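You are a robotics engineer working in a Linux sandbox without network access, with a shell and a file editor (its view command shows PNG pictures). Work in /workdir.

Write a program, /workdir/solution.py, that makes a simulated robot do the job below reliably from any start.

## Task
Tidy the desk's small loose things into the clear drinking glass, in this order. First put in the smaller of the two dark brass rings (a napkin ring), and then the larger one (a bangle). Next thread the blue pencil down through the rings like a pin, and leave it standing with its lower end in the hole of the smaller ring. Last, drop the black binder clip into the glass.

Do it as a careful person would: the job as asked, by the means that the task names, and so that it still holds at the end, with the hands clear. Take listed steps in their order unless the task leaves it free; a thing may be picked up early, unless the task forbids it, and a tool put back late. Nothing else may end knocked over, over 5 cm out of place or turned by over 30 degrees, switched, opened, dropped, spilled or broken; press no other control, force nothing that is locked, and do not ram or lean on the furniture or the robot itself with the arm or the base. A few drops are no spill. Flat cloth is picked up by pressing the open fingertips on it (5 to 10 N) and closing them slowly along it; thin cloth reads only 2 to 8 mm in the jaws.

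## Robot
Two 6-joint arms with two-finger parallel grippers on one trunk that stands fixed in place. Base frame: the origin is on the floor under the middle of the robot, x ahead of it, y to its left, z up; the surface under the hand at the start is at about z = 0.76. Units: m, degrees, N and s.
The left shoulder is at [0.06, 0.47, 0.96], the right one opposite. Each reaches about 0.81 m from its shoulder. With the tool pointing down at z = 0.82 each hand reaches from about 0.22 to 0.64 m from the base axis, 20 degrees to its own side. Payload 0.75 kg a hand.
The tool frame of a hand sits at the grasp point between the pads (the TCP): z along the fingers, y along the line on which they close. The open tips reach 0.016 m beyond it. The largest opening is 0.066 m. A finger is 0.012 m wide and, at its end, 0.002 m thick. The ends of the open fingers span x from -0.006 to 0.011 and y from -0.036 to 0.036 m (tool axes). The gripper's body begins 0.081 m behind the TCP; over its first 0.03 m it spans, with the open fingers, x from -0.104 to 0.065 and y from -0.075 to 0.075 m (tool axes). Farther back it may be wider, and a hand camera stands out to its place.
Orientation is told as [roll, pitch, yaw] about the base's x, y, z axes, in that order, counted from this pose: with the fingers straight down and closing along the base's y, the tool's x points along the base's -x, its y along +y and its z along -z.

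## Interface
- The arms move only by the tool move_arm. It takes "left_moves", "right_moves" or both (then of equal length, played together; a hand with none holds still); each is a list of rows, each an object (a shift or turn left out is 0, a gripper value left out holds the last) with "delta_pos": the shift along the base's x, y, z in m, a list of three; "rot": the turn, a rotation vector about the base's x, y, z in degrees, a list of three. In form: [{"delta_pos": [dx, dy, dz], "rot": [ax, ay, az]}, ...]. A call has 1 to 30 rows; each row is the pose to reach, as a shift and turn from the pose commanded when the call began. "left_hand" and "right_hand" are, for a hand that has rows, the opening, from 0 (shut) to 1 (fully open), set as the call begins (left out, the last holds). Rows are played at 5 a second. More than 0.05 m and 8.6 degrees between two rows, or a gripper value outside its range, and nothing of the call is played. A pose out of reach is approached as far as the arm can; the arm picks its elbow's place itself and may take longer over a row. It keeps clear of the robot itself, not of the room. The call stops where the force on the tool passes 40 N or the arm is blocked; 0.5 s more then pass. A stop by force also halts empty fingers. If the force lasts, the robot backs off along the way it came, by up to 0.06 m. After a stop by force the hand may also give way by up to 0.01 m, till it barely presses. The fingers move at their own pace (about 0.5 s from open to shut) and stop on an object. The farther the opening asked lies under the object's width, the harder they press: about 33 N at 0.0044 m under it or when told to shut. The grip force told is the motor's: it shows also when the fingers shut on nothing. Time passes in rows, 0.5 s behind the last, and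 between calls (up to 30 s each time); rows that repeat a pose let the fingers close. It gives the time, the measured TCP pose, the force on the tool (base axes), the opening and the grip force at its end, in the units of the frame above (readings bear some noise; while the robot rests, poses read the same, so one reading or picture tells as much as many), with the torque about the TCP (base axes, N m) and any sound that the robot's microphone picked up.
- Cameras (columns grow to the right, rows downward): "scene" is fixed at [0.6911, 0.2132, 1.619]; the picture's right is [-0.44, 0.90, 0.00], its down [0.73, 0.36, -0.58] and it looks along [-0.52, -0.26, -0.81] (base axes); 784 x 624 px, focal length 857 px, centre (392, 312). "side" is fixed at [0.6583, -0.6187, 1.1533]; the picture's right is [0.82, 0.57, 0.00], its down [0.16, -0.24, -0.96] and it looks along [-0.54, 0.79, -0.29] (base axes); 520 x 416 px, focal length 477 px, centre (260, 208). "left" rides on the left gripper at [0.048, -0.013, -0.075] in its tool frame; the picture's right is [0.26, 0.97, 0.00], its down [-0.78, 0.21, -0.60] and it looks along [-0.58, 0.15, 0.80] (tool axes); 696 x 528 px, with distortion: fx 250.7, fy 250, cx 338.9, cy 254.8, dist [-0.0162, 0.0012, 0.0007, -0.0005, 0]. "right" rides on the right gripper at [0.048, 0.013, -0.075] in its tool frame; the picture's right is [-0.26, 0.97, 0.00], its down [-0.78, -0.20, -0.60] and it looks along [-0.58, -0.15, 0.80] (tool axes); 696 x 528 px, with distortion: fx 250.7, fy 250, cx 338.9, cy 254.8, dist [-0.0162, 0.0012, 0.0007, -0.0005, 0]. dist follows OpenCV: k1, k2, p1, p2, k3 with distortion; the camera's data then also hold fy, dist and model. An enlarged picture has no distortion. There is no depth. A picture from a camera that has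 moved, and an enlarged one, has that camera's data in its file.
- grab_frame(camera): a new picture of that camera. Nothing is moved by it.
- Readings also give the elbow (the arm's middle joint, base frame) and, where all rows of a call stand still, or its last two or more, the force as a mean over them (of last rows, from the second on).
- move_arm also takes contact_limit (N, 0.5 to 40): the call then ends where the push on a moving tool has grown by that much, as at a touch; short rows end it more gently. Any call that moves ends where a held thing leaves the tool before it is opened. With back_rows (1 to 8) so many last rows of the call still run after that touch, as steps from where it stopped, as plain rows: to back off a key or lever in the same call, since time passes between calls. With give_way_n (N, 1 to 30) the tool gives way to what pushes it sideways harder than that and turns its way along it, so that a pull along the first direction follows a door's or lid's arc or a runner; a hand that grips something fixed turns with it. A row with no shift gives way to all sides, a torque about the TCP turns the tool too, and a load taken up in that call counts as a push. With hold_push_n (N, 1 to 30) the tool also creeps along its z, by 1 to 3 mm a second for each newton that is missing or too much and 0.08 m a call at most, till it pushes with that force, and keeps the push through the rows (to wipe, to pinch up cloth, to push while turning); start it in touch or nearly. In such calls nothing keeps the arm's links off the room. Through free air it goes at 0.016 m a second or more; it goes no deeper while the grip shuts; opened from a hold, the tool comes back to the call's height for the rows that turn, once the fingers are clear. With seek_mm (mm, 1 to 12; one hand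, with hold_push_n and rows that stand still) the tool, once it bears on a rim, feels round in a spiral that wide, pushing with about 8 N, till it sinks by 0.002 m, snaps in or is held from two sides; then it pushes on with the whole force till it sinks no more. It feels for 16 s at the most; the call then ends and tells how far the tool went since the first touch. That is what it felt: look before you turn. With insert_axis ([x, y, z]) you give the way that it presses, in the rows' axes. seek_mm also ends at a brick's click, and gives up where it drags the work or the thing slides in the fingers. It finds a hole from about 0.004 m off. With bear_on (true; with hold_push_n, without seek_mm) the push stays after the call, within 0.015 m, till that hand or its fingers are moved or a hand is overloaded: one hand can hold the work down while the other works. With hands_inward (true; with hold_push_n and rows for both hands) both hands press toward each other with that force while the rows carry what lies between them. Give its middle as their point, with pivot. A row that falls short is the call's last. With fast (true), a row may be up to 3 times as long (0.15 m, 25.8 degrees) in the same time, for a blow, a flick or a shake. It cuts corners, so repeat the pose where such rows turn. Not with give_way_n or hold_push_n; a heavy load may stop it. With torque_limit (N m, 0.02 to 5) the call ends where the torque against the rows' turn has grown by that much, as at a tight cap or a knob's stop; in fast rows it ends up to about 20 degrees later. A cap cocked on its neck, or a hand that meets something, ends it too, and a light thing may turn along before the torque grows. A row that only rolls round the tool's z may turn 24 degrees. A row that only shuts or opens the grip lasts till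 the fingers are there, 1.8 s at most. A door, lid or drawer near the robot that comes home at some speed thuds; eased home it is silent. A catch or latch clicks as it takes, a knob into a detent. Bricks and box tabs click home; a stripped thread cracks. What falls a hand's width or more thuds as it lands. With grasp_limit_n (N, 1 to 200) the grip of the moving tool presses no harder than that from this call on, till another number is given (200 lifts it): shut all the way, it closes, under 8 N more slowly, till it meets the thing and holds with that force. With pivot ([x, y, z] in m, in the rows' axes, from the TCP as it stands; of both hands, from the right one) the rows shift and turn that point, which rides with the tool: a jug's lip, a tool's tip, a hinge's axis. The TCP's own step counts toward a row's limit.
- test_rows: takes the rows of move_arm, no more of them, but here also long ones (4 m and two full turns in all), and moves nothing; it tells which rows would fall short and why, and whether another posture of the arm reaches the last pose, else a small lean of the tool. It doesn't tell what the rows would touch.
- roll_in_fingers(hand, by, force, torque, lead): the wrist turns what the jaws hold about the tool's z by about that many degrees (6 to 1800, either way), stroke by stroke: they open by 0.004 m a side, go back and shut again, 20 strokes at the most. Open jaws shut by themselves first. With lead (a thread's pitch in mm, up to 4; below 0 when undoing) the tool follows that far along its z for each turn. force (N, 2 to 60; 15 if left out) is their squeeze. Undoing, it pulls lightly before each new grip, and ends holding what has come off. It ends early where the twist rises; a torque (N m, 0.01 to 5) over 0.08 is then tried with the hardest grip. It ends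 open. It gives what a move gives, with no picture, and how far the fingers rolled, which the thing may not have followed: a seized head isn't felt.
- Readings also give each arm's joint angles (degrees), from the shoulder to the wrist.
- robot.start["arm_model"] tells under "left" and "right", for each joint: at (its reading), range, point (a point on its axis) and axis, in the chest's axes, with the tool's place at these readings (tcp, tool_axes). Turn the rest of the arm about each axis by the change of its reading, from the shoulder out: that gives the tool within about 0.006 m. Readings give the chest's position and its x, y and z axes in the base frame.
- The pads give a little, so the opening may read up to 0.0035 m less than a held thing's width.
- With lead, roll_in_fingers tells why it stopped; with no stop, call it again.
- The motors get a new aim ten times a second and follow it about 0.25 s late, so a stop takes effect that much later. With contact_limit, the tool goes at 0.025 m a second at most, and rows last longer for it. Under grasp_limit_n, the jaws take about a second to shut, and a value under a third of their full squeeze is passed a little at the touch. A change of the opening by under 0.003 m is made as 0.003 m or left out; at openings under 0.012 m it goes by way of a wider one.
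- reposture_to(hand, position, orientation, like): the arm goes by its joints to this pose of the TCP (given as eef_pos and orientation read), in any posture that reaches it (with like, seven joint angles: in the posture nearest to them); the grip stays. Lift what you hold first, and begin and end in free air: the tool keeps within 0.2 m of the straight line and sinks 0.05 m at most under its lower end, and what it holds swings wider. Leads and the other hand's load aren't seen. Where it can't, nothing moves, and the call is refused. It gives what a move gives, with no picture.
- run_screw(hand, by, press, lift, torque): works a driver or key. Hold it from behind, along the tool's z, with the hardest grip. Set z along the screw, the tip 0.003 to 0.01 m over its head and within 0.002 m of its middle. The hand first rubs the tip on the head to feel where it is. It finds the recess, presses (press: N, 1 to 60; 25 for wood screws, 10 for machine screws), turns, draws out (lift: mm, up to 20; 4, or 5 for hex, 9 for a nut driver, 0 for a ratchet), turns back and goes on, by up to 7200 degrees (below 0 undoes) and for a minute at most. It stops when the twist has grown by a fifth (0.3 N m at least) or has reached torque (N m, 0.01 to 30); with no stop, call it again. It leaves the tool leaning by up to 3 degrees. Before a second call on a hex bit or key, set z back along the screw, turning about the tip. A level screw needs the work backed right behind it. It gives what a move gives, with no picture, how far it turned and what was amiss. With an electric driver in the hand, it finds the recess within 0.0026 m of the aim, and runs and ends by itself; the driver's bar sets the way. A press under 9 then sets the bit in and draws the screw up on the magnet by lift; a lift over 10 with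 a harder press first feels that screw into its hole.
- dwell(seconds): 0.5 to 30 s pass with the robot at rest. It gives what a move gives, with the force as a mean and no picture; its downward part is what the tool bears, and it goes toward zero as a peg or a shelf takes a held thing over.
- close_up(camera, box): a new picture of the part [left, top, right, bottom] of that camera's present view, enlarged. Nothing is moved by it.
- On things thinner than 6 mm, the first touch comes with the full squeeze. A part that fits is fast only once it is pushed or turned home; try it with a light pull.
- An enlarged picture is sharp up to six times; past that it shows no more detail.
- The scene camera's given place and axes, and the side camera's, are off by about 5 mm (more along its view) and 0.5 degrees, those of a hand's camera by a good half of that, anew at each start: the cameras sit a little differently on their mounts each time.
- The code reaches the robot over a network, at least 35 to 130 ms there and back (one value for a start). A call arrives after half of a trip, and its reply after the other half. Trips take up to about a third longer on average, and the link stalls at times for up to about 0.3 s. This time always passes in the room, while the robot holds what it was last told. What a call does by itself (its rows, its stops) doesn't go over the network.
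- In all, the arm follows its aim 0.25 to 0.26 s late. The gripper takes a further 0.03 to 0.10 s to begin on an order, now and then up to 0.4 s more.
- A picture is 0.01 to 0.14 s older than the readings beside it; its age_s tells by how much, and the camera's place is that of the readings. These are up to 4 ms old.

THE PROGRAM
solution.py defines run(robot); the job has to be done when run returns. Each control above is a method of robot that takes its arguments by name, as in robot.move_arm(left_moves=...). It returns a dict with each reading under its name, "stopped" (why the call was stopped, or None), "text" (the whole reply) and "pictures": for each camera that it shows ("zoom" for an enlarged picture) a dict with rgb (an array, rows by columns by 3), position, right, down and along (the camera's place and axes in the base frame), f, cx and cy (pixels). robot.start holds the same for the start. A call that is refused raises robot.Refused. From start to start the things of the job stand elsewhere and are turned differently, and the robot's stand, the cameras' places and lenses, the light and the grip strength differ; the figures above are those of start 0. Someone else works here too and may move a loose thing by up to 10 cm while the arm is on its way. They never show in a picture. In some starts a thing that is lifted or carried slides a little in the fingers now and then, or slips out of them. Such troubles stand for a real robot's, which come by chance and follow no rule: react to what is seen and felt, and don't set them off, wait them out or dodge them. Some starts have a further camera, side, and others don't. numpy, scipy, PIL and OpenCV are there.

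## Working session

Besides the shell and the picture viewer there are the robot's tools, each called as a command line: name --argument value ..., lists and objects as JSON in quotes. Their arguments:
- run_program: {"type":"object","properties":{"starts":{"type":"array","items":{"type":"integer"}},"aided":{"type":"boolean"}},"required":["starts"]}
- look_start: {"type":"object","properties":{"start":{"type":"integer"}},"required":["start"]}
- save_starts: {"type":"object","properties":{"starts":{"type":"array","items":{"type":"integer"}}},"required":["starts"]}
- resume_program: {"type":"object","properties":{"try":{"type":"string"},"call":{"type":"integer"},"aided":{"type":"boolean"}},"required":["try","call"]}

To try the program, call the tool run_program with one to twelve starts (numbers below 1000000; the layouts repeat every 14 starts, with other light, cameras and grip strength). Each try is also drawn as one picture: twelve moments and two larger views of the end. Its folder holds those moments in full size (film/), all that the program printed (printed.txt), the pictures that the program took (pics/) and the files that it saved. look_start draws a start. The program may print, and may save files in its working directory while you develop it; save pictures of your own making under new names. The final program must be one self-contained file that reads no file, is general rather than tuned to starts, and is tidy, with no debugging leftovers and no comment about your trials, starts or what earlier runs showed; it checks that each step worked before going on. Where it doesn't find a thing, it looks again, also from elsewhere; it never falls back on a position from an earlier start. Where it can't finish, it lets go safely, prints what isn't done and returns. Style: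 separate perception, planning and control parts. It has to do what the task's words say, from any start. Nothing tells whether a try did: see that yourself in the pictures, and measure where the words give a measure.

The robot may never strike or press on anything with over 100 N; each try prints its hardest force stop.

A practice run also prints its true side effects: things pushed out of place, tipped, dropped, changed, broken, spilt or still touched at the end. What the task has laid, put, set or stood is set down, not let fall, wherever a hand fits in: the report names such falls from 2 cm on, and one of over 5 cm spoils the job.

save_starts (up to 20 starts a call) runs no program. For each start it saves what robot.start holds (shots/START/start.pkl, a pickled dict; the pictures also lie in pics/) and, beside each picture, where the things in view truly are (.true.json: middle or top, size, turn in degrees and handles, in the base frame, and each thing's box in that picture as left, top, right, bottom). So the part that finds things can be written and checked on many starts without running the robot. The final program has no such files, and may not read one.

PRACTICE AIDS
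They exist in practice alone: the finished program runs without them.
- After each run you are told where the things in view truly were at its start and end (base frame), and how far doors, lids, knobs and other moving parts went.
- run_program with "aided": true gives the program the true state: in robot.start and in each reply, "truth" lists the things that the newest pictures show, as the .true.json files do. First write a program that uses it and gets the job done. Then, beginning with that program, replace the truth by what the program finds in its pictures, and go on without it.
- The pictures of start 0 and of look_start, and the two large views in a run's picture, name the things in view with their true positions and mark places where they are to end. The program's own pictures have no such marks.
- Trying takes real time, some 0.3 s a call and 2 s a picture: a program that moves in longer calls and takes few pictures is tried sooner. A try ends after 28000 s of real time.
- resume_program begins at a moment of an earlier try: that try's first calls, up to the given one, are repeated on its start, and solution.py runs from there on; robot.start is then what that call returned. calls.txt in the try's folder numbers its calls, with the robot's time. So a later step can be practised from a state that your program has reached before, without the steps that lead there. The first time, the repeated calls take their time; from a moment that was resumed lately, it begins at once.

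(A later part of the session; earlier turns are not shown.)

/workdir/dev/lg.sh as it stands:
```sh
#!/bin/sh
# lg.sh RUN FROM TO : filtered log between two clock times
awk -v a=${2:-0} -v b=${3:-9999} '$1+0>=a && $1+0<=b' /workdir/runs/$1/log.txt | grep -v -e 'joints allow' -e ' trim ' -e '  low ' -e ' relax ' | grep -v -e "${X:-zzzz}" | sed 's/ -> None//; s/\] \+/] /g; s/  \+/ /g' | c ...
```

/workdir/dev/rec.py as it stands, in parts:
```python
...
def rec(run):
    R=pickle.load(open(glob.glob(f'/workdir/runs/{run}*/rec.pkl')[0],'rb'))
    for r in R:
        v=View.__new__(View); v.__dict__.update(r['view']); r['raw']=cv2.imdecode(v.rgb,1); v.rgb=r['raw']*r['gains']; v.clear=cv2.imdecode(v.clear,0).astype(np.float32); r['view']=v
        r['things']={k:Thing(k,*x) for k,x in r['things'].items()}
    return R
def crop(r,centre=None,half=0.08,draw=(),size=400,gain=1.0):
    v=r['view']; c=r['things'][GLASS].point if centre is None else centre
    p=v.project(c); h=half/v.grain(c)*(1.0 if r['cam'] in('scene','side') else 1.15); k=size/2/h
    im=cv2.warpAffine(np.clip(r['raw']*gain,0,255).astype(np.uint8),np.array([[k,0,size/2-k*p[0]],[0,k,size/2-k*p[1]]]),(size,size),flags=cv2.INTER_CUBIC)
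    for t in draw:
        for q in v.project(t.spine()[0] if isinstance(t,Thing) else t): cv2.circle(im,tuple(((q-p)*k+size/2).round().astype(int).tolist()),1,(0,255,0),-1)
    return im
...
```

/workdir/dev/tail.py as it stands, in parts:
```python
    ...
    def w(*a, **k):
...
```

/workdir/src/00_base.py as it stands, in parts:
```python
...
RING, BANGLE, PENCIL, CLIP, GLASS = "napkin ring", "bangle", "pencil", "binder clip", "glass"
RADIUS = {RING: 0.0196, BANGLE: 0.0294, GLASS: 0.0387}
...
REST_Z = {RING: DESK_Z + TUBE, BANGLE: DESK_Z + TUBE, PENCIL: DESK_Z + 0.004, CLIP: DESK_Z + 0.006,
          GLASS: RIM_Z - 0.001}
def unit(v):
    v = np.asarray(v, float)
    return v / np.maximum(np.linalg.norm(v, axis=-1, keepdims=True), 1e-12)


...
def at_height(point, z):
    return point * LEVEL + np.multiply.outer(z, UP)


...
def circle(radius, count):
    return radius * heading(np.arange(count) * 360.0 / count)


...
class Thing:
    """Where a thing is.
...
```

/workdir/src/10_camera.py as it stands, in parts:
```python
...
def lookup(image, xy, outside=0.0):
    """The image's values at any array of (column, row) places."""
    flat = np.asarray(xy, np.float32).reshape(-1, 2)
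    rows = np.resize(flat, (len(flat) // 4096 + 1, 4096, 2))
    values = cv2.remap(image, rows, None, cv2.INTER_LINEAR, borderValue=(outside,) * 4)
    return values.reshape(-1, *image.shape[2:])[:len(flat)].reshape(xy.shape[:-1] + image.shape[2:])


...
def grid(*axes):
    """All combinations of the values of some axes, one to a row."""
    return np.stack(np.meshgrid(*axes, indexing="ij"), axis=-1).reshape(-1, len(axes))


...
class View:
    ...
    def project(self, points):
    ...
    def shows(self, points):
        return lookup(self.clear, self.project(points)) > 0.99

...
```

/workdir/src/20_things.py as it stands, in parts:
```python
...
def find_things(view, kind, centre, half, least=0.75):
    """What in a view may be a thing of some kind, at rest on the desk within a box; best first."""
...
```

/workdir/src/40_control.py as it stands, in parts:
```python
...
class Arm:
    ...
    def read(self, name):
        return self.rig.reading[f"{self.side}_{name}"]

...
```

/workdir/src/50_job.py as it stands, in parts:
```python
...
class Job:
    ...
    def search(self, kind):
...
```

View /workdir/v/a.png

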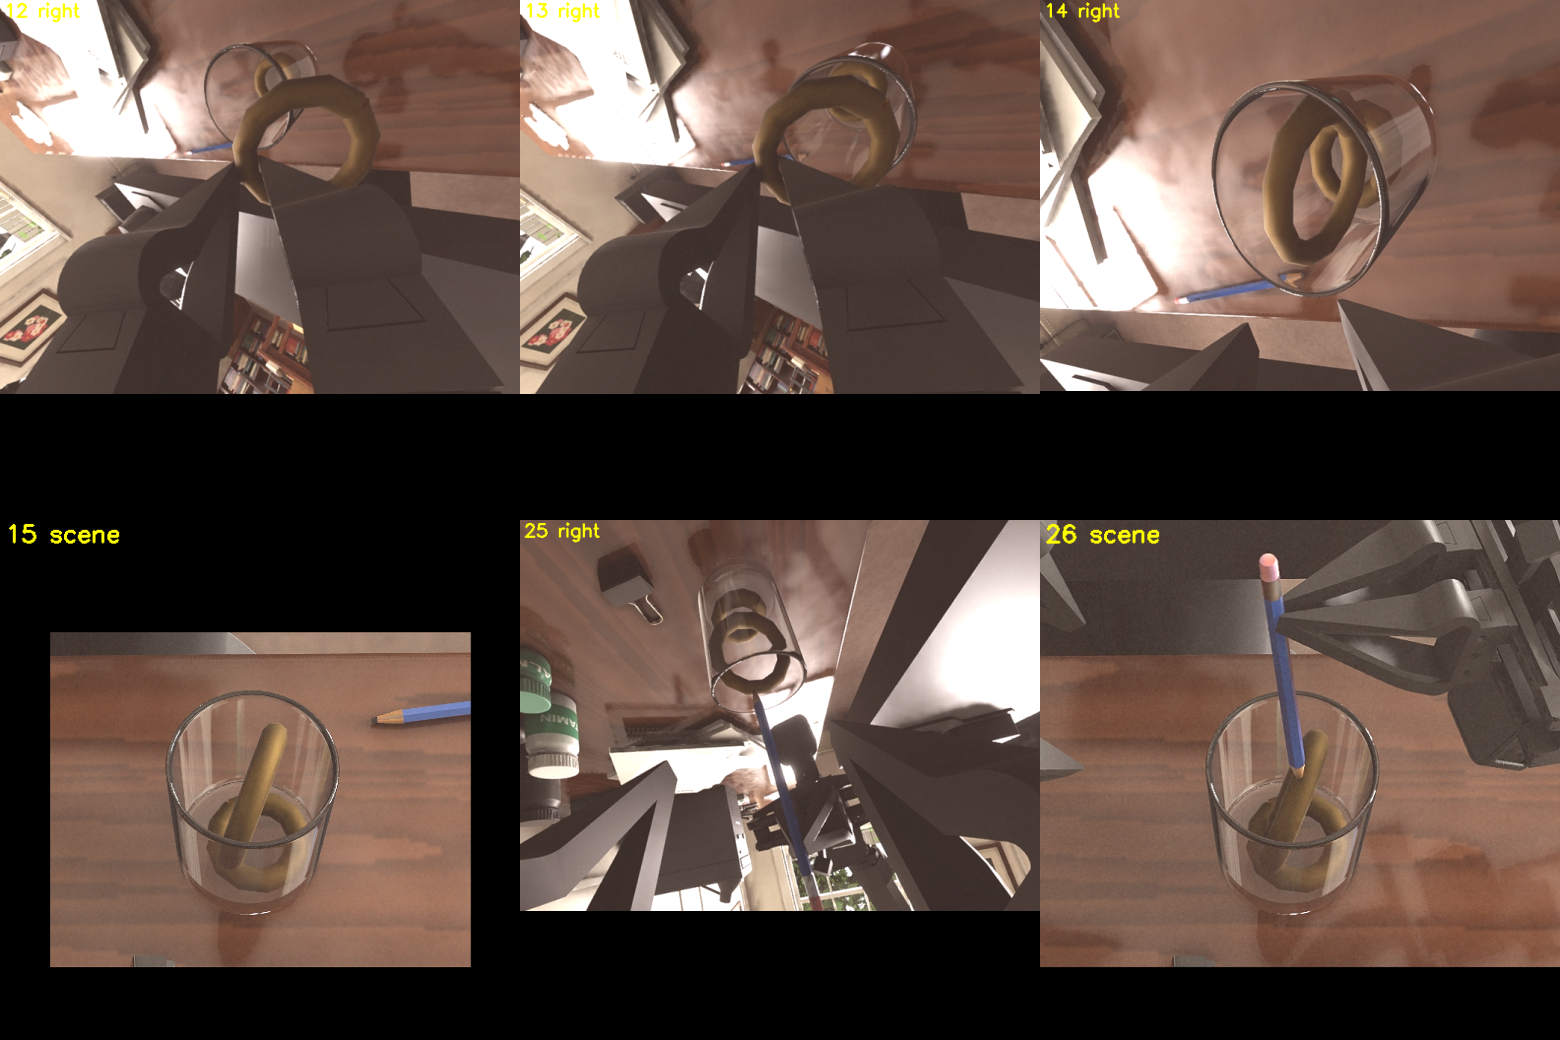

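```bash
cd /workdir; for r in 021_start0 021_start4 022_start0 022_start4 023_start0 023_start2 023_start3 023_start4 023_start5 023_start6; do echo "$r: $(grep -B400 'grip \[0.0260' runs/$r/log.txt | grep 'TRUE brass' | tail -1 | cut -c27-) => $(grep -A12 'grip \[0.0260' runs/$r/log.txt | grep 'TRUE brass' | head -1| cut -c27-) | end $(grep 'TRUE brass' runs/$r/log.txt | tail -1| cut -c27-) $(grep 'release .*bangle' runs/$r/log.txt | tail -1 | grep -o -e 'G([^)]*)' -e 'yaw.*' | tr '\n' ' ')"; done; python - <<'E'
import sys; sys.argv=['x']; __name__='x'
exec(open('/workdir/dev/rec.py').read())
ims=[]
for s in (0,2,3,4,5):
    R=rec(f'023_start{s}')
    ims.append([np.clip(cv2.resize(crop(r,half=0.06,size=312),(312,312))*1.4,0,255).astype(np.uint8) for r in R[-2:]])
cv2.imwrite('/workdir/v/a.png',np.hstack([np.vstack(i) for i in ims])[...,::-1])
E
```

```text
021_start0:  [0.407, -0.057, 0.897] -164.0 36 =>  [0.391, 0.005, 0.834] -165.0 36 | end  [0.391, 0.005, 0.834] -165.0 36 G(bangle p0 r-90 b0.029) yaw 350 p 0 c0.0)  
021_start4:  [0.335, 0.041, 0.895] 31.0 32 =>  [0.33, 0.101, 0.834] 36.0 37 | end  [0.33, 0.1, 0.834] 41.0 27 G(bangle p0 r-90 b0.029) yaw 350 p 0 c0.0)  
022_start0:  [0.392, 0.005, 0.877] -163.0 31 =>  [0.391, 0.004, 0.834] -164.0 31 | end  [0.391, 0.004, 0.834] -164.0 31 G(bangle p0 r-90 b0.029) yaw 350 p 0 c0.1)  
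022_start4:  [0.328, 0.101, 0.883] 32.0 29 =>  [0.33, 0.101, 0.834] 38.0 39 | end  [0.33, 0.101, 0.834] 38.0 39 G(bangle p0 r90 b0.029) yaw 170 p 0 c0.1)  
023_start0:  [0.393, 0.006, 0.877] -159.0 34 =>  [0.391, 0.005, 0.847] -159.0 35 | end  [0.391, 0.004, 0.835] -166.0 35 G(bangle p0 r-90 b0.029) yaw 350 p 0 c0.1)  
023_start2:  [0.419, 0.051, 0.881] -84.0 30 =>  [0.418, 0.051, 0.834] -85.0 31 | end  [0.418, 0.051, 0.834] -85.0 31 G(bangle p-10 r90 b0.029) yaw 160 p -12 c0.1)  
023_start3:  [0.395, 0.073, 0.885] 106.0 27 =>  [0.397, 0.072, 0.849] 106.0 29 | end  [0.397, 0.072, 0.844] 104.0 32 G(bangle p-10 r90 b0.029) yaw 170 p -12 c0.1)  
023_start4:  [0.327, 0.097, 0.885] 32.0 29 =>  [0.33, 0.101, 0.835] 39.0 33 | end  [0.33, 0.101, 0.834] 39.0 33 G(bangle p0 r90 b0.029) yaw 170 p 0 c0.1)  
023_start5:  [0.431, -0.001, 0.88] -39.0 31 =>  [0.429, 0.0, 0.835] -38.0 34 | end  [0.429, 0.0, 0.834] -38.0 33 G(bangle p0 r90 b0.029) yaw 100 p -0 c0.1)  
023_start6:  [0.33, 0.083, 0.882] -50.0 29 =>  [0.329, 0.084, 0.824] -27.0 82 | end  [0.329, 0.085, 0.817] -32.0 78 G(bangle p0 r90 b0.029) yaw 180 p -0 c0.2)  
```

View /workdir/v/a.png

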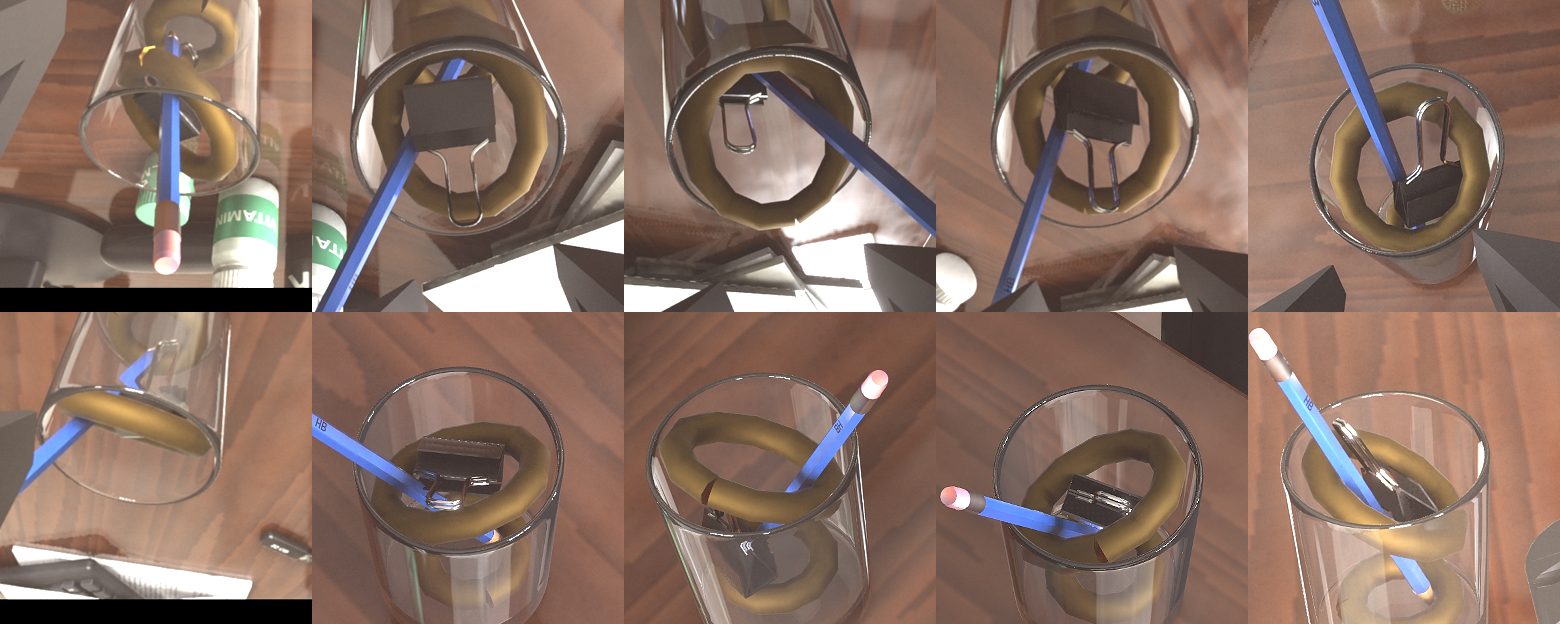

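```bash
cd /workdir; X=' pic ' dev/lg.sh 023_start3 25 215 | grep -v -e 'travel .*0.42 1.06' -e align -e fit_ | cut -c1-160 | head -90
```

```text
 30.4 travel [left [ 0.3154 -0.0715 0.8824] yaw 280 p 20 0.0320] | [ 0.3086 -0.0659 0.8606] gap 0.0320 F [-10. 20. 2.]
 30.4 thing [left napkin ring] -> <napkin [ 0.3397 -0.1066 0.7631] [0. 0. 1.] s0.78> 
 31.6 thing [left napkin ring] -> <napkin [ 0.3406 -0.1072 0.7635] [0. 0. 1.] s0.77> 
 37.8 touch_down [left [ 0.3215 -0.1084 0.7766] yaw 280 p 20] | [ 0.3204 -0.1102 0.7886] gap 0.0320 F [-8. 15. -3.]
 39.0 grip [0.0000] | [ 0.3206 -0.1103 0.7894] gap 0.0000 F [-6. 14. -2.]
 40.1 grip [0.0320] | [ 0.3206 -0.1104 0.7896] gap 0.0320 F [ 4. -8. -2.]
 40.1 attempt !! Trouble the fingers missed the napkin ring
 46.5 glance [] -> {'pencil', 'binder clip', 'bangle', 'glass', 'napkin ring'} 
 46.5 pick [napkin ring] -> Pick(left G(napkin p-20 r-90 b0.019) yaw 90 c7.5 relay None) 
 52.5 travel [left [ 0.3216 -0.0628 0.8782] yaw 90 p -20 0.0320] | [ 0.3182 -0.0549 0.8573] gap 0.0320 F [-8. 15. 2.]
 52.5 thing [left napkin ring] -> <napkin [ 0.3394 -0.1057 0.7633] [0. 0. 1.] s0.79> 
 53.8 thing [left napkin ring] -> <napkin [ 0.3394 -0.1058 0.7639] [0. 0. 1.] s0.78> 
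 61.1 touch_down [left [ 0.3204 -0.099 0.7752] yaw 90 p -20] | [ 0.3206 -0.098 0.7752] gap 0.0320 F [ 9. -15. -0.]
 62.3 grip [0.0000] | [ 0.3207 -0.0986 0.7748] gap 0.0133 F [ 10. -19. 1.]
 63.4 release [left G(napkin p-20 r-90 b0.019)] -> Pose([0.4065 0.0644 0.8354] yaw 230 p -10 c6.9) 
 74.3 travel [left [0.3478 0.0643 0.9604] yaw 230 p -10] | [0.3448 0.0613 0.9648] gap 0.0133 F [ 9. -19. 1.]
 74.3 TRUE napkin ring [0.333, 0.069, 0.95] -30.0 19
 74.3 glass [left <napkin [0.3363 0.0742 0.9475] [-0.06 0.33 0.94] s0.00>] -> 0.0016 
 75.6 TRUE napkin ring [0.348, 0.072, 0.909] -30.0 18
 75.6 glass [left <napkin [0.352 0.077 0.9066] [-0.1 0.32 0.94] s0.00>] -> 0.0006 
 79.0 TRUE napkin ring [0.394, 0.073, 0.878] -30.0 17
 79.0 glass [left <napkin [0.3974 0.0788 0.8761] [-0.11 0.31 0.94] s0.00>] -> 0.0013 
 86.2 grip [0.0175] | [0.4067 0.065 0.8346] gap 0.0172 F [-2. 4. 7.]
 89.2 TRUE napkin ring [0.4, 0.068, 0.778] -36.0 0
 89.2 TRUE tumbler [0.396, 0.071, 0.806] 76.0 0
 95.3 attempt [napkin ring] 
 95.3 glance [] -> {'binder clip', 'bangle', 'glass', 'pencil'} 
 95.3 pick [bangle] -> Pick(right G(bangle p-10 r-90 b0.029) yaw 190 c0.3 relay None) 
 105.6 travel [right [ 0.4072 -0.083 0.8859] yaw 190 p -10 0.0360] | [ 0.3983 -0.0819 0.871 ] gap 0.0359 F [3. 3. 6.]
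 105.6 thing [right bangle] -> <bangle [ 0.4212 -0.0462 0.7658] [0. 0. 1.] s0.78> 
 106.8 thing [right bangle] -> <bangle [ 0.4196 -0.0462 0.7666] [0. 0. 1.] s0.78> 
 116.3 touch_down [right [ 0.4201 -0.0755 0.7781] yaw 190 p -10] | [ 0.4206 -0.0756 0.7797] gap 0.0359 F [7. 9. 0.]
 117.4 grip [0.0000] | [ 0.4207 -0.0756 0.7796] gap 0.0113 F [6. 8. 1.]
 118.6 release [right G(bangle p-10 r-90 b0.029)] -> Pose([0.419 0.0814 0.8785] yaw 300 p -12 c0.2) 
 130.5 travel [right [0.3717 0.0103 0.9473] yaw 300 p -12] | [0.372 0.0101 0.9501] gap 0.0113 F [ 8. 13. -3.]
 130.5 TRUE brass bangle [0.357, -0.002, 0.924] 8.0 29
 130.5 glass [right <bangle [0.3535 0.0051 0.9251] [-0.46 -0.26 0.85] s0.00>] -> 0.0087 
 131.6 TRUE brass bangle [0.362, 0.018, 0.897] 9.0 28
 131.6 glass [right <bangle [0.3585 0.0248 0.8979] [-0.43 -0.25 0.86] s0.00>] -> 0.0005 
 135.2 TRUE brass bangle [0.395, 0.072, 0.883] 10.0 27
 135.2 glass [right <bangle [0.3914 0.0787 0.8829] [-0.42 -0.24 0.87] s0.00>] 
 135.2 glance [] -> {'glass', 'pencil'} 
 135.2 release [right G(bangle p-10 r-90 b0.029)] -> Pose([0.4114 0.086 0.8785] yaw 300 p -12 c0.1) 
 138.7 travel [right [0.3641 0.0148 0.9512] yaw 300 p -12] | [0.3658 0.015 0.9585] gap 0.0113 F [11. 18. 1.]
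 138.7 TRUE brass bangle [0.35, 0.003, 0.933] 9.0 28
 138.7 glass [right <bangle [0.3469 0.0095 0.9339] [-0.44 -0.25 0.86] s0.00>] -> 0.0006 
 139.7 TRUE brass bangle [0.359, 0.016, 0.896] 9.0 28
 139.7 glass [right <bangle [0.3553 0.0231 0.8977] [-0.43 -0.25 0.87] s0.00>] -> 0.0009 
 143.5 TRUE brass bangle [0.396, 0.073, 0.888] 10.0 27
 143.5 glass [right <bangle [0.3923 0.0798 0.8884] [-0.43 -0.25 0.87] s0.00>] 
 143.5 glance [] -> {'glass', 'pencil'} 
 143.5 release [right G(bangle p-10 r-90 b0.029)] -> Pose([0.4109 0.0854 0.8785] yaw 300 p -12 c0.1) 
 146.9 travel [right [0.3636 0.0143 0.9519] yaw 300 p -12] | [0.3671 0.015 0.9566] gap 0.0113 F [12. 19. -1.]
 146.9 TRUE brass bangle [0.351, 0.002, 0.931] 9.0 28
 146.9 glass [right <bangle [0.3482 0.0094 0.932 ] [-0.44 -0.25 0.86] s0.00>] -> 0.0059 
 148.1 TRUE brass bangle [0.363, 0.019, 0.89] 9.0 28
 148.1 glass [right <bangle [0.3593 0.0259 0.8908] [-0.43 -0.25 0.87] s0.00>] -> 0.0052 
 151.0 TRUE brass bangle [0.396, 0.073, 0.885] 10.0 28
 151.0 glass [right <bangle [0.3927 0.0798 0.8852] [-0.43 -0.25 0.87] s0.00>] 
 151.0 glance [] -> {'glass', 'pencil'} 
 151.0 release [right G(bangle p-10 r-90 b0.029)] -> Pose([0.4114 0.0859 0.8785] yaw 300 p -12 c0.1) 
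 154.2 travel [right [0.3641 0.0148 0.9511] yaw 300 p -12] | [0.3651 0.0162 0.9571] gap 0.0113 F [10. 18. 0.]
 154.2 TRUE brass bangle [0.349, 0.004, 0.932] 9.0 28
 154.2 glass [right <bangle [0.3461 0.0105 0.9326] [-0.43 -0.25 0.87] s0.00>] -> 0.0056 
 155.4 TRUE brass bangle [0.366, 0.019, 0.89] 9.0 28
 155.4 glass [right <bangle [0.3621 0.0256 0.8907] [-0.43 -0.25 0.87] s0.00>] -> 0.0061 
 159.3 TRUE brass bangle [0.396, 0.073, 0.884] 10.0 27
 159.3 glass [right <bangle [0.3923 0.0791 0.8843] [-0.42 -0.25 0.87] s0.00>] 
 159.3 glance [] -> {'glass', 'pencil'} 
 159.3 attempt !! Trouble the glass does not stand still, or is not to be seen
 173.3 travel [right [ 0.4154 -0.069 0.8175] yaw 180 p -10] | [ 0.4144 -0.0703 0.8232] gap 0.0113 F [2. 3. 4.]
 181.9 touch_down [right [ 0.4154 -0.069 0.7775] yaw 180 p -10] | [ 0.4162 -0.0694 0.7811] gap 0.0113 F [-8. -9. -2.]
 183.0 grip [0.0360] | [ 0.4164 -0.0692 0.7815] gap 0.0363 F [-2. -1. -2.]
 184.4 set_down [Pose([ 0.4154 -0.069 0.7775] yaw 180 p -10 c2.0)] 
 193.3 TRUE brass bangle [0.423, -0.046, 0.766] -109.0 0
 193.3 glance [] -> {'binder clip', 'bangle', 'glass', 'pencil'} 
 193.3 pick [bangle] -> Pick(right G(bangle p-10 r90 b0.029) yaw 320 c0.2 relay None) 
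 198.3 travel [right [ 0.4195 -0.0774 0.8859] yaw 320 p -10 0.0360] | [ 0.4123 -0.0838 0.8674] gap 0.0363 F [-13. -15. 1.]
 198.3 thing [right bangle] -> <bangle [ 0.422 -0.0422 0.7633] [0. 0. 1.] s0.79> 
 199.6 thing [right bangle] -> <bangle [ 0.421 -0.0425 0.7639] [0. 0. 1.] s0.78> 
 206.8 touch_down [right [ 0.4059 -0.0676 0.7754] yaw 320 p -10] | [ 0.4057 -0.0679 0.7751] gap 0.0363 F [ 8. 9. -1.]
 208.0 grip [0.0000] | [ 0.4051 -0.0684 0.7752] gap 0.0121 F [ 1. 0. -1.]
 209.1 release [right G(bangle p-10 r90 b0.029)] -> Pose([0.3909 0.0995 0.8785] yaw 170 p -12 c0.1) 
```

```bash
cd /workdir; X=' pic ' dev/lg.sh 023_start5 185 262 | cut -c1-175 | grep -v -e '!!'; grep -e ' low ' runs/023_start5/log.txt | awk '$1>203 && $1<212' | sed 's/  \+/ /g' | cut -c1-120
```

```text
 185.5 travel [left [0.3 0.42 1.06] yaw 0 p 0] | [0.2993 0.4262 1.0648] gap 0.0283 F [12. -3. 5.]
 185.5 TRUE pencil [0.442, 0.009, 0.854] -163.0 75
 185.5 align 0.47 shift [ 6.3 -3.5 -2.9] tilt [ 0.5 -0. -0. ] grain 0.51
 185.5 align 0.55 shift [ 4.3 -0.2 2.6] tilt [ 0. -0.5 -0. ] grain 0.35
 185.5 fit_upright_pencil [<pencil [0.4246 0.0096 0.7767] [-0. -0. -1.] s0.00> 0.0150] -> <pencil [0.4086 0.0204 0.7728] [-0.32 -0.02 -0.95] s2.00> 
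 185.5 attempt [pencil] 
 192.3 travel [right [ 0.3 -0.42 1.06] yaw 0 p 0] | [ 0.2959 -0.4212 1.0664] gap 0.0658 F [13. 3. 8.]
 192.3 glance [] -> {'glass', 'binder clip'} 
 192.3 pick [binder clip] -> Pick(right G(binder p10 r180 b0.001) yaw -6 c11.9 relay None) 
 201.3 travel [right [ 0.5114 -0.0691 0.8867] yaw 354 p 10 0.0500] | [ 0.5098 -0.0726 0.8664] gap 0.0497 F [8. 7. 5.]
 201.3 thing [right binder clip] -> <binder [ 0.5284 -0.0649 0.766 ] [-1. 0.08 0. ] s0.60> 
 202.8 thing [right binder clip] -> <binder [ 0.5293 -0.065 0.766 ] [-1. 0.09 0. ] s0.65> 
 211.8 touch_down [right [ 0.5307 -0.0651 0.7784] yaw 355 p 10] | [ 0.5285 -0.0656 0.7919] gap 0.0497 F [19. 20. 0.]
 213.0 grip [0.0000] | [ 0.5286 -0.066 0.7918] gap 0.0307 F [-2. -2. 0.]
 214.6 release [right G(binder p10 r180 b0.001)] -> Pose([0.4053 0.0084 0.8709] yaw 180 p -40 c8.3) 
 214.6 STOPPED call 161 stopped in row 10 (right hand): the force on the tool passed its limit at 40 N (the readings are from after the stop); the commanded pose is now t
 217.2 STOPPED call 162 stopped in row 4 (right hand): the force on the tool passed its limit at 40 N (the readings are from after the stop); the commanded pose is now th
 218.5 STOPPED call 163 stopped in row 4 (right hand): the force on the tool passed its limit at 40 N (the readings are from after the stop); the commanded pose is now th
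 223.5 travel [right [ 0.5 -0.1186 0.8184] yaw 90 p 10] | [ 0.497 -0.1183 0.8194] gap 0.0307 F [22. 17. -4.]
 232.0 touch_down [right [ 0.5 -0.1186 0.7784] yaw 90 p 10] | [ 0.4992 -0.1194 0.7936] gap 0.0307 F [-17. -12. 1.]
 233.2 grip [0.0500] | [ 0.4999 -0.1191 0.7942] gap 0.0499 F [-8. -5. 2.]
 234.6 set_down [Pose([ 0.5 -0.1186 0.7784] yaw 90 p 10 c1.7)] 
 239.2 travel [right [ 0.3 -0.42 1.06] yaw 0 p 0] | [ 0.3067 -0.4211 1.0749] gap 0.0499 F [13. 4. 5.]
 239.2 TRUE binder clip [0.501, -0.144, 0.768] -179.0 0
 239.2 glance [] -> {'glass', 'binder clip'} 
 239.2 pick [binder clip] -> Pick(right G(binder p20 r180 b0.001) yaw -268 c7.2 relay None) 
 247.7 travel [right [ 0.5023 -0.1733 0.8824] yaw 92 p 20 0.0500] | [ 0.4926 -0.1847 0.8696] gap 0.0499 F [-18. -9. 2.]
 247.7 thing [right binder clip] -> <binder [ 0.5031 -0.1231 0.766 ] [-0. -1. 0.] s0.63> 
 249.4 thing [right binder clip] -> <binder [ 0.5015 -0.1203 0.766 ] [-0.01 -1. 0. ] s0.61> 
 259.1 touch_down [right [ 0.5014 -0.1214 0.7791] yaw 89 p 20] | [ 0.502 -0.1209 0.787 ] gap 0.0499 F [ 9. 7. -2.]
 260.3 grip [0.0000] | [ 0.502 -0.1216 0.7871] gap 0.0307 F [-0. 0. -0.]
 261.5 release [right G(binder p20 r180 b0.001)] -> Pose([0.405 0.0065 0.8715] yaw 190 p -40 c6.8) 
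 205.8 low [ 0.5291 -0.0666 0.7989] F [-27. -25. 1.] lag [-0.36 1.28 -2.92 0.27 1.49 -0.41] slack [-1. 1. -0.2 0.8 1. -1
 206.7 low [ 0.5309 -0.065 0.7958] F [15. 15. 1.] lag [-0.37 1.18 -3.92 0.28 2.35 -0.45] slack [-1. 1. -1. 0.9 -1. -1. ]
 207.7 low [ 0.5305 -0.0664 0.7898] F [11. 11. 3.] lag [-0.26 1.64 -3.79 0.07 2.18 -0.49] slack [-0.9 1. 1. 0.4 -1. 0.6]
 208.5 low [ 0.5315 -0.0659 0.7888] F [8. 8. 5.] lag [-0.26 1.96 -3.77 0.12 2.23 -0.48] slack [-0.9 1. 1. 0.2 -1. 1. ]
 209.4 low [ 0.5335 -0.0643 0.797 ] F [2. 2. 1.] lag [-0.06 0.52 -2.79 0.03 1.29 -0.47] slack [0. 0. 0. 0. 0. 0.]
 210.2 low [ 0.5319 -0.065 0.7969] F [-11. -10. -2.] lag [ 0.09 0.51 -3.41 0.12 2.17 -0.18] slack [ 1. -0. -1. -0. 1. 0.
 211.0 low [ 0.5302 -0.0645 0.7999] F [-20. -20. -1.] lag [-0.03 0.51 -3.19 0.12 1.82 -0.23] slack [ 1. -0. -1. -0. 1. 1
 211.8 low [ 0.5285 -0.0656 0.7919] F [19. 20. 0.] lag [-0.19 0.41 -3.46 0.12 2.2 -0.39] slack [ 0.2 -0. 1. -0. -1. 0.7]
```

```bash
cd /workdir; cat > dev/t12.py <<'E'
import sys,re; args=sys.argv[1:]; __name__='x'
exec(open('/workdir/dev/rec.py').read())
def cases(runs):
    for run in runs:
        R=rec(run); L=open(glob.glob(f'/workdir/runs/{run}*/log.txt')[0]).read().split('\n')
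        for a,b in zip(L,L[1:]):
            m=re.search(r'pic (\d+)',a); n=re.search(r'glass \[\w+ <(\w+) \[([^\]]*)\] \[([^\]]*)\]',b)
            if m and n:
                kind={'napkin':RING,'bangle':BANGLE,'binder':CLIP}[n[1]]
                yield run,int(m[1]),R[int(m[1])],Thing(kind,np.array(n[2].split(),float),unit(np.array(n[3].split(),float)))
NAME={RING:'napkin ring',BANGLE:'brass bangle',CLIP:'binder clip'}
if args:
  for run,i,r,load in cases(args):
    if load.kind==CLIP: continue
    off=load.point-np.array(r['truth'][NAME[load.kind]][0]); G=at_height(np.array(r['truth']['tumbler'][0]),REST_Z[GLASS])+off
    v=r['view']; f=find_things(v,GLASS,r['things'][GLASS].point,(0.025,0.025),0.4)
    seen=v.shows(G+circle(RADIUS[GLASS],72)).mean()
    print(run[2:],i,load.kind[:4],'off',(1000*off).round(0),'seen %.2f'%seen,*[f'{(1000*(t.point-G)).round(0)} {t.score:.2f}' for t in f[:2]])
E
python dev/t12.py 022_start0 023_start0 023_start2 023_start3 023_start5 023_start6 | sed 's/\. / /g; s/\.\]/]/g; s/  \+/ /g'
```

```text
2_start0 3 napk off [-4 5 4] seen 0.75 [ 2 -4 1] 0.71
2_start0 4 napk off [-4 5 4] seen 0.67 [ 0 -3 2] 0.73
2_start0 5 napk off [-4 5 3] seen 0.60 [ 1 -2 -1] 0.72
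2_start0 11 bang off [1 1 5] seen 0.72 [ 6 -4 2] 0.77
2_start0 12 bang off [1 1 6] seen 0.76 [ 4 -3 -1] 0.77
2_start0 13 bang off [1 3 6] seen 0.46 [ 1 -0 -7] 0.66
2_start0 14 bang off [1 2 6] seen 0.46 [ -0 -1 -15] 0.48
3_start0 3 napk off [-1 3 5] seen 0.81 [ 3 -2 -4] 0.72
3_start0 4 napk off [-1 3 5] seen 0.79 [ 3 0 -7] 0.75
3_start0 5 napk off [-1 4 5] seen 0.56 [ 0 -1 -5] 0.75
3_start0 6 napk off [-1 3 4] seen 0.57 [ 1 -0 -3] 0.76
3_start0 12 bang off [1 1 6] seen 0.76 [ 6 -3 -1] 0.76
3_start0 13 bang off [1 1 6] seen 0.76 [ 5 -2 -2] 0.78
3_start0 14 bang off [1 2 7] seen 0.46 [ 1 2 -7] 0.62
3_start0 15 bang off [1 2 7] seen 0.44 [ 1 1 -7] 0.51
3_start2 3 napk off [-0 4 2] seen 0.74 [ 3 3 -2] 0.62
3_start2 4 napk off [1 4 3] seen 0.71 [ 2 2 -2] 0.68
3_start2 5 napk off [1 4 2] seen 0.62 [ 2 0 -3] 0.71
3_start2 11 bang off [-4 4 4] seen 0.67 [2 1 1] 0.60
3_start2 12 bang off [-4 5 4] seen 0.74 [ 4 3 -5] 0.60
3_start2 13 bang off [-4 5 4] seen 0.44 [ 1 1 -3] 0.55
3_start2 14 bang off [-4 5 4] seen 0.46 [ 2 1 -4] 0.51
3_start3 6 napk off [ 3 5 -2] seen 0.79 [ 0 -1 3] 0.69
3_start3 7 napk off [ 4 5 -2] seen 0.75 [-1 -0 3] 0.71
3_start3 8 napk off [ 3 6 -2] seen 0.57 [ 1 -2 -1] 0.76
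3_start3 14 bang off [-4 7 1] seen 0.72 [-0 2 1] 0.70
3_start3 15 bang off [-4 7 1] seen 0.72 [-0 2 0] 0.76
3_start3 16 bang off [-4 7 -0] seen 0.21 [-5 5 9] 0.14
3_start3 18 bang off [-3 6 1] seen 0.67 [-0 2 2] 0.71
3_start3 19 bang off [-4 7 2] seen 0.67 [-0 2 0] 0.76
3_start3 20 bang off [-4 7 0] seen 0.21 [ -3 -23 7] 0.21
3_start3 22 bang off [-3 7 1] seen 0.69 [ 4 5 -5] 0.70
3_start3 23 bang off [-4 7 1] seen 0.74 [0 2 0] 0.77 [24 26 6] 0.18
3_start3 24 bang off [-3 7 0] seen 0.21 [ -4 -24 -3] 0.21 [-6 6 8] 0.15
3_start3 26 bang off [-3 7 1] seen 0.68 [ 4 5 -5] 0.70
3_start3 27 bang off [-4 7 1] seen 0.74 [-0 2 1] 0.77 [25 26 7] 0.19
3_start3 28 bang off [-4 6 0] seen 0.21 [ -3 -23 -3] 0.20
3_start3 33 bang off [-4 7 -1] seen 0.61 [1 2 3] 0.73
3_start3 34 bang off [-4 7 -1] seen 0.75 [0 2 3] 0.69
3_start3 35 bang off [-4 6 -1] seen 0.43 [ 1 2 -4] 0.46
3_start5 3 napk off [-3 6 4] seen 0.69 [ 1 -0 3] 0.73
3_start5 4 napk off [-3 7 5] seen 0.67 [-0 1 0] 0.76
3_start5 5 napk off [-4 7 4] seen 0.61 [ 1 1 -3] 0.72
3_start5 11 bang off [-6 9 8] seen 0.64 [ 4 2 -6] 0.65
3_start5 12 bang off [-7 9 8] seen 0.74 [ 7 3 -7] 0.68
3_start5 13 bang off [-6 8 8] seen 0.56 [ 3 0 -4] 0.71
3_start5 14 bang off [-6 9 8] seen 0.50 [ 3 -0 -5] 0.69
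3_start6 3 napk off [ 2 -3 -2] seen 0.78 [ 3 -2 -0] 0.71
3_start6 4 napk off [ 3 -2 -2] seen 0.69 [ 2 -3 1] 0.75
3_start6 5 napk off [ 2 -3 -2] seen 0.62 [ 3 -1 -2] 0.67
3_start6 11 bang off [ 1 -4 0] seen 0.58 [ 2 -1 -0] 0.76
3_start6 12 bang off [ 0 -4 0] seen 0.74 [ 3 1 -2] 0.76
3_start6 13 bang off [ 1 -4 -1] seen 0.50 [ 3 2 -3] 0.61
```

```bash
cd /workdir; cat > dev/t13.py <<'E'
import sys; sys.argv=['x']
exec(open('/workdir/dev/t12.py').read())
ims=[]
want={('023_start0',12),('023_start0',14),('023_start3',22),('023_start3',23),('023_start3',16),('023_start5',12),('023_start2',12),('022_start0',14)}
for run,i,r,load in cases(sorted({w[0] for w in want})):
    if (run,i) not in want: continue
    off=load.point-np.array(r['truth'][NAME[load.kind]][0]); G=at_height(np.array(r['truth']['tumbler'][0]),REST_Z[GLASS])+off
    v=r['view']; xs=np.linspace(-0.05,0.05,380); P=G+grid(xs,xs,[0]).reshape(380,380,3); px=v.project(P)
    im=np.clip(lookup(v.rgb,px)*1.4*(0.6+0.4*lookup(v.clear,px))[...,None],0,255).astype(np.uint8)
    for q in circle(RADIUS[GLASS],24): cv2.circle(im,(int(190+q[1]*3800),int(190+q[0]*3800)),1,(0,255,0),-1)
    ims.append(im)
cv2.imwrite('/workdir/v/a.png',np.vstack([np.hstack(ims[:4]),np.hstack(ims[4:])])[...,::-1])
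E
python dev/t13.py
```

```text
(no output)
```

View /workdir/v/a.png

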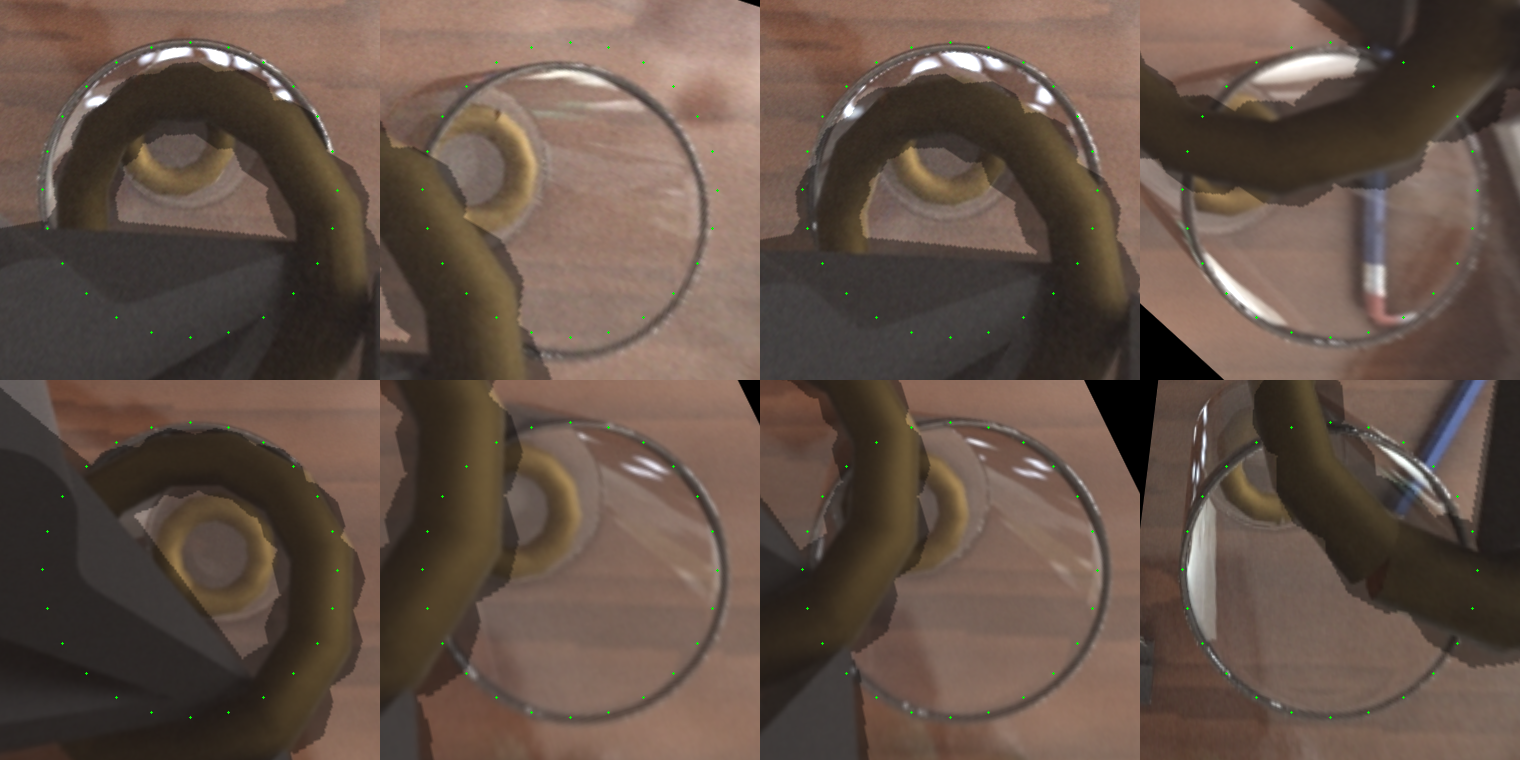

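```bash
cd /workdir; python - <<'E'
import cv2,numpy as np
a=cv2.imread('runs/023_start4/film.png')[860:930,190:480]
b=cv2.imread('start0/pics/000_scene.png'); print(b.shape)
b=b[400:560,250:640]
cv2.imwrite('v/a.png',np.vstack([cv2.resize(a,(1450,350),interpolation=cv2.INTER_CUBIC),cv2.resize(b,(1450,595),interpolation=cv2.INTER_CUBIC)]))
E
ls start0 start0/pics; python - <<'E'
import json
d=json.load(open('/workdir/shots/0/pics/000_scene.true.json')); print({k:(v if k!='things' else '') for k,v in d.items()})
for t in d['things']:
    if t['name'] in('tumbler','binder clip','brass bangle'): print(t)
E
```

```text
(624, 784, 3)
start0:
pics

start0/pics:
000_left.json
000_left.png
000_right.json
000_right.png
000_scene.json
000_scene.png
000_side.json
000_side.png
{'time_s': 0.0, 'things': ''}
{'name': 'tumbler', 'centre': [0.391, 0.005, 0.806], 'size': [0.08, 0.078, 0.092], 'yaw': 66.0, 'tilt': 0, 'foot_top_z': [0.76, 0.852], 'box': [297, 431, 380, 537]}
{'name': 'brass bangle', 'centre': [0.275, -0.122, 0.766], 'size': [0.077, 0.077, 0.017], 'yaw': 121.0, 'tilt': 0, 'foot_top_z': [0.758, 0.774], 'box': [262, 347, 324, 401]}
{'name': 'binder clip', 'centre': [0.484, -0.068, 0.768], 'size': [0.032, 0.053, 0.017], 'yaw': 14.0, 'tilt': 0, 'foot_top_z': [0.76, 0.777], 'box': [207, 528, 262, 566]}
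```

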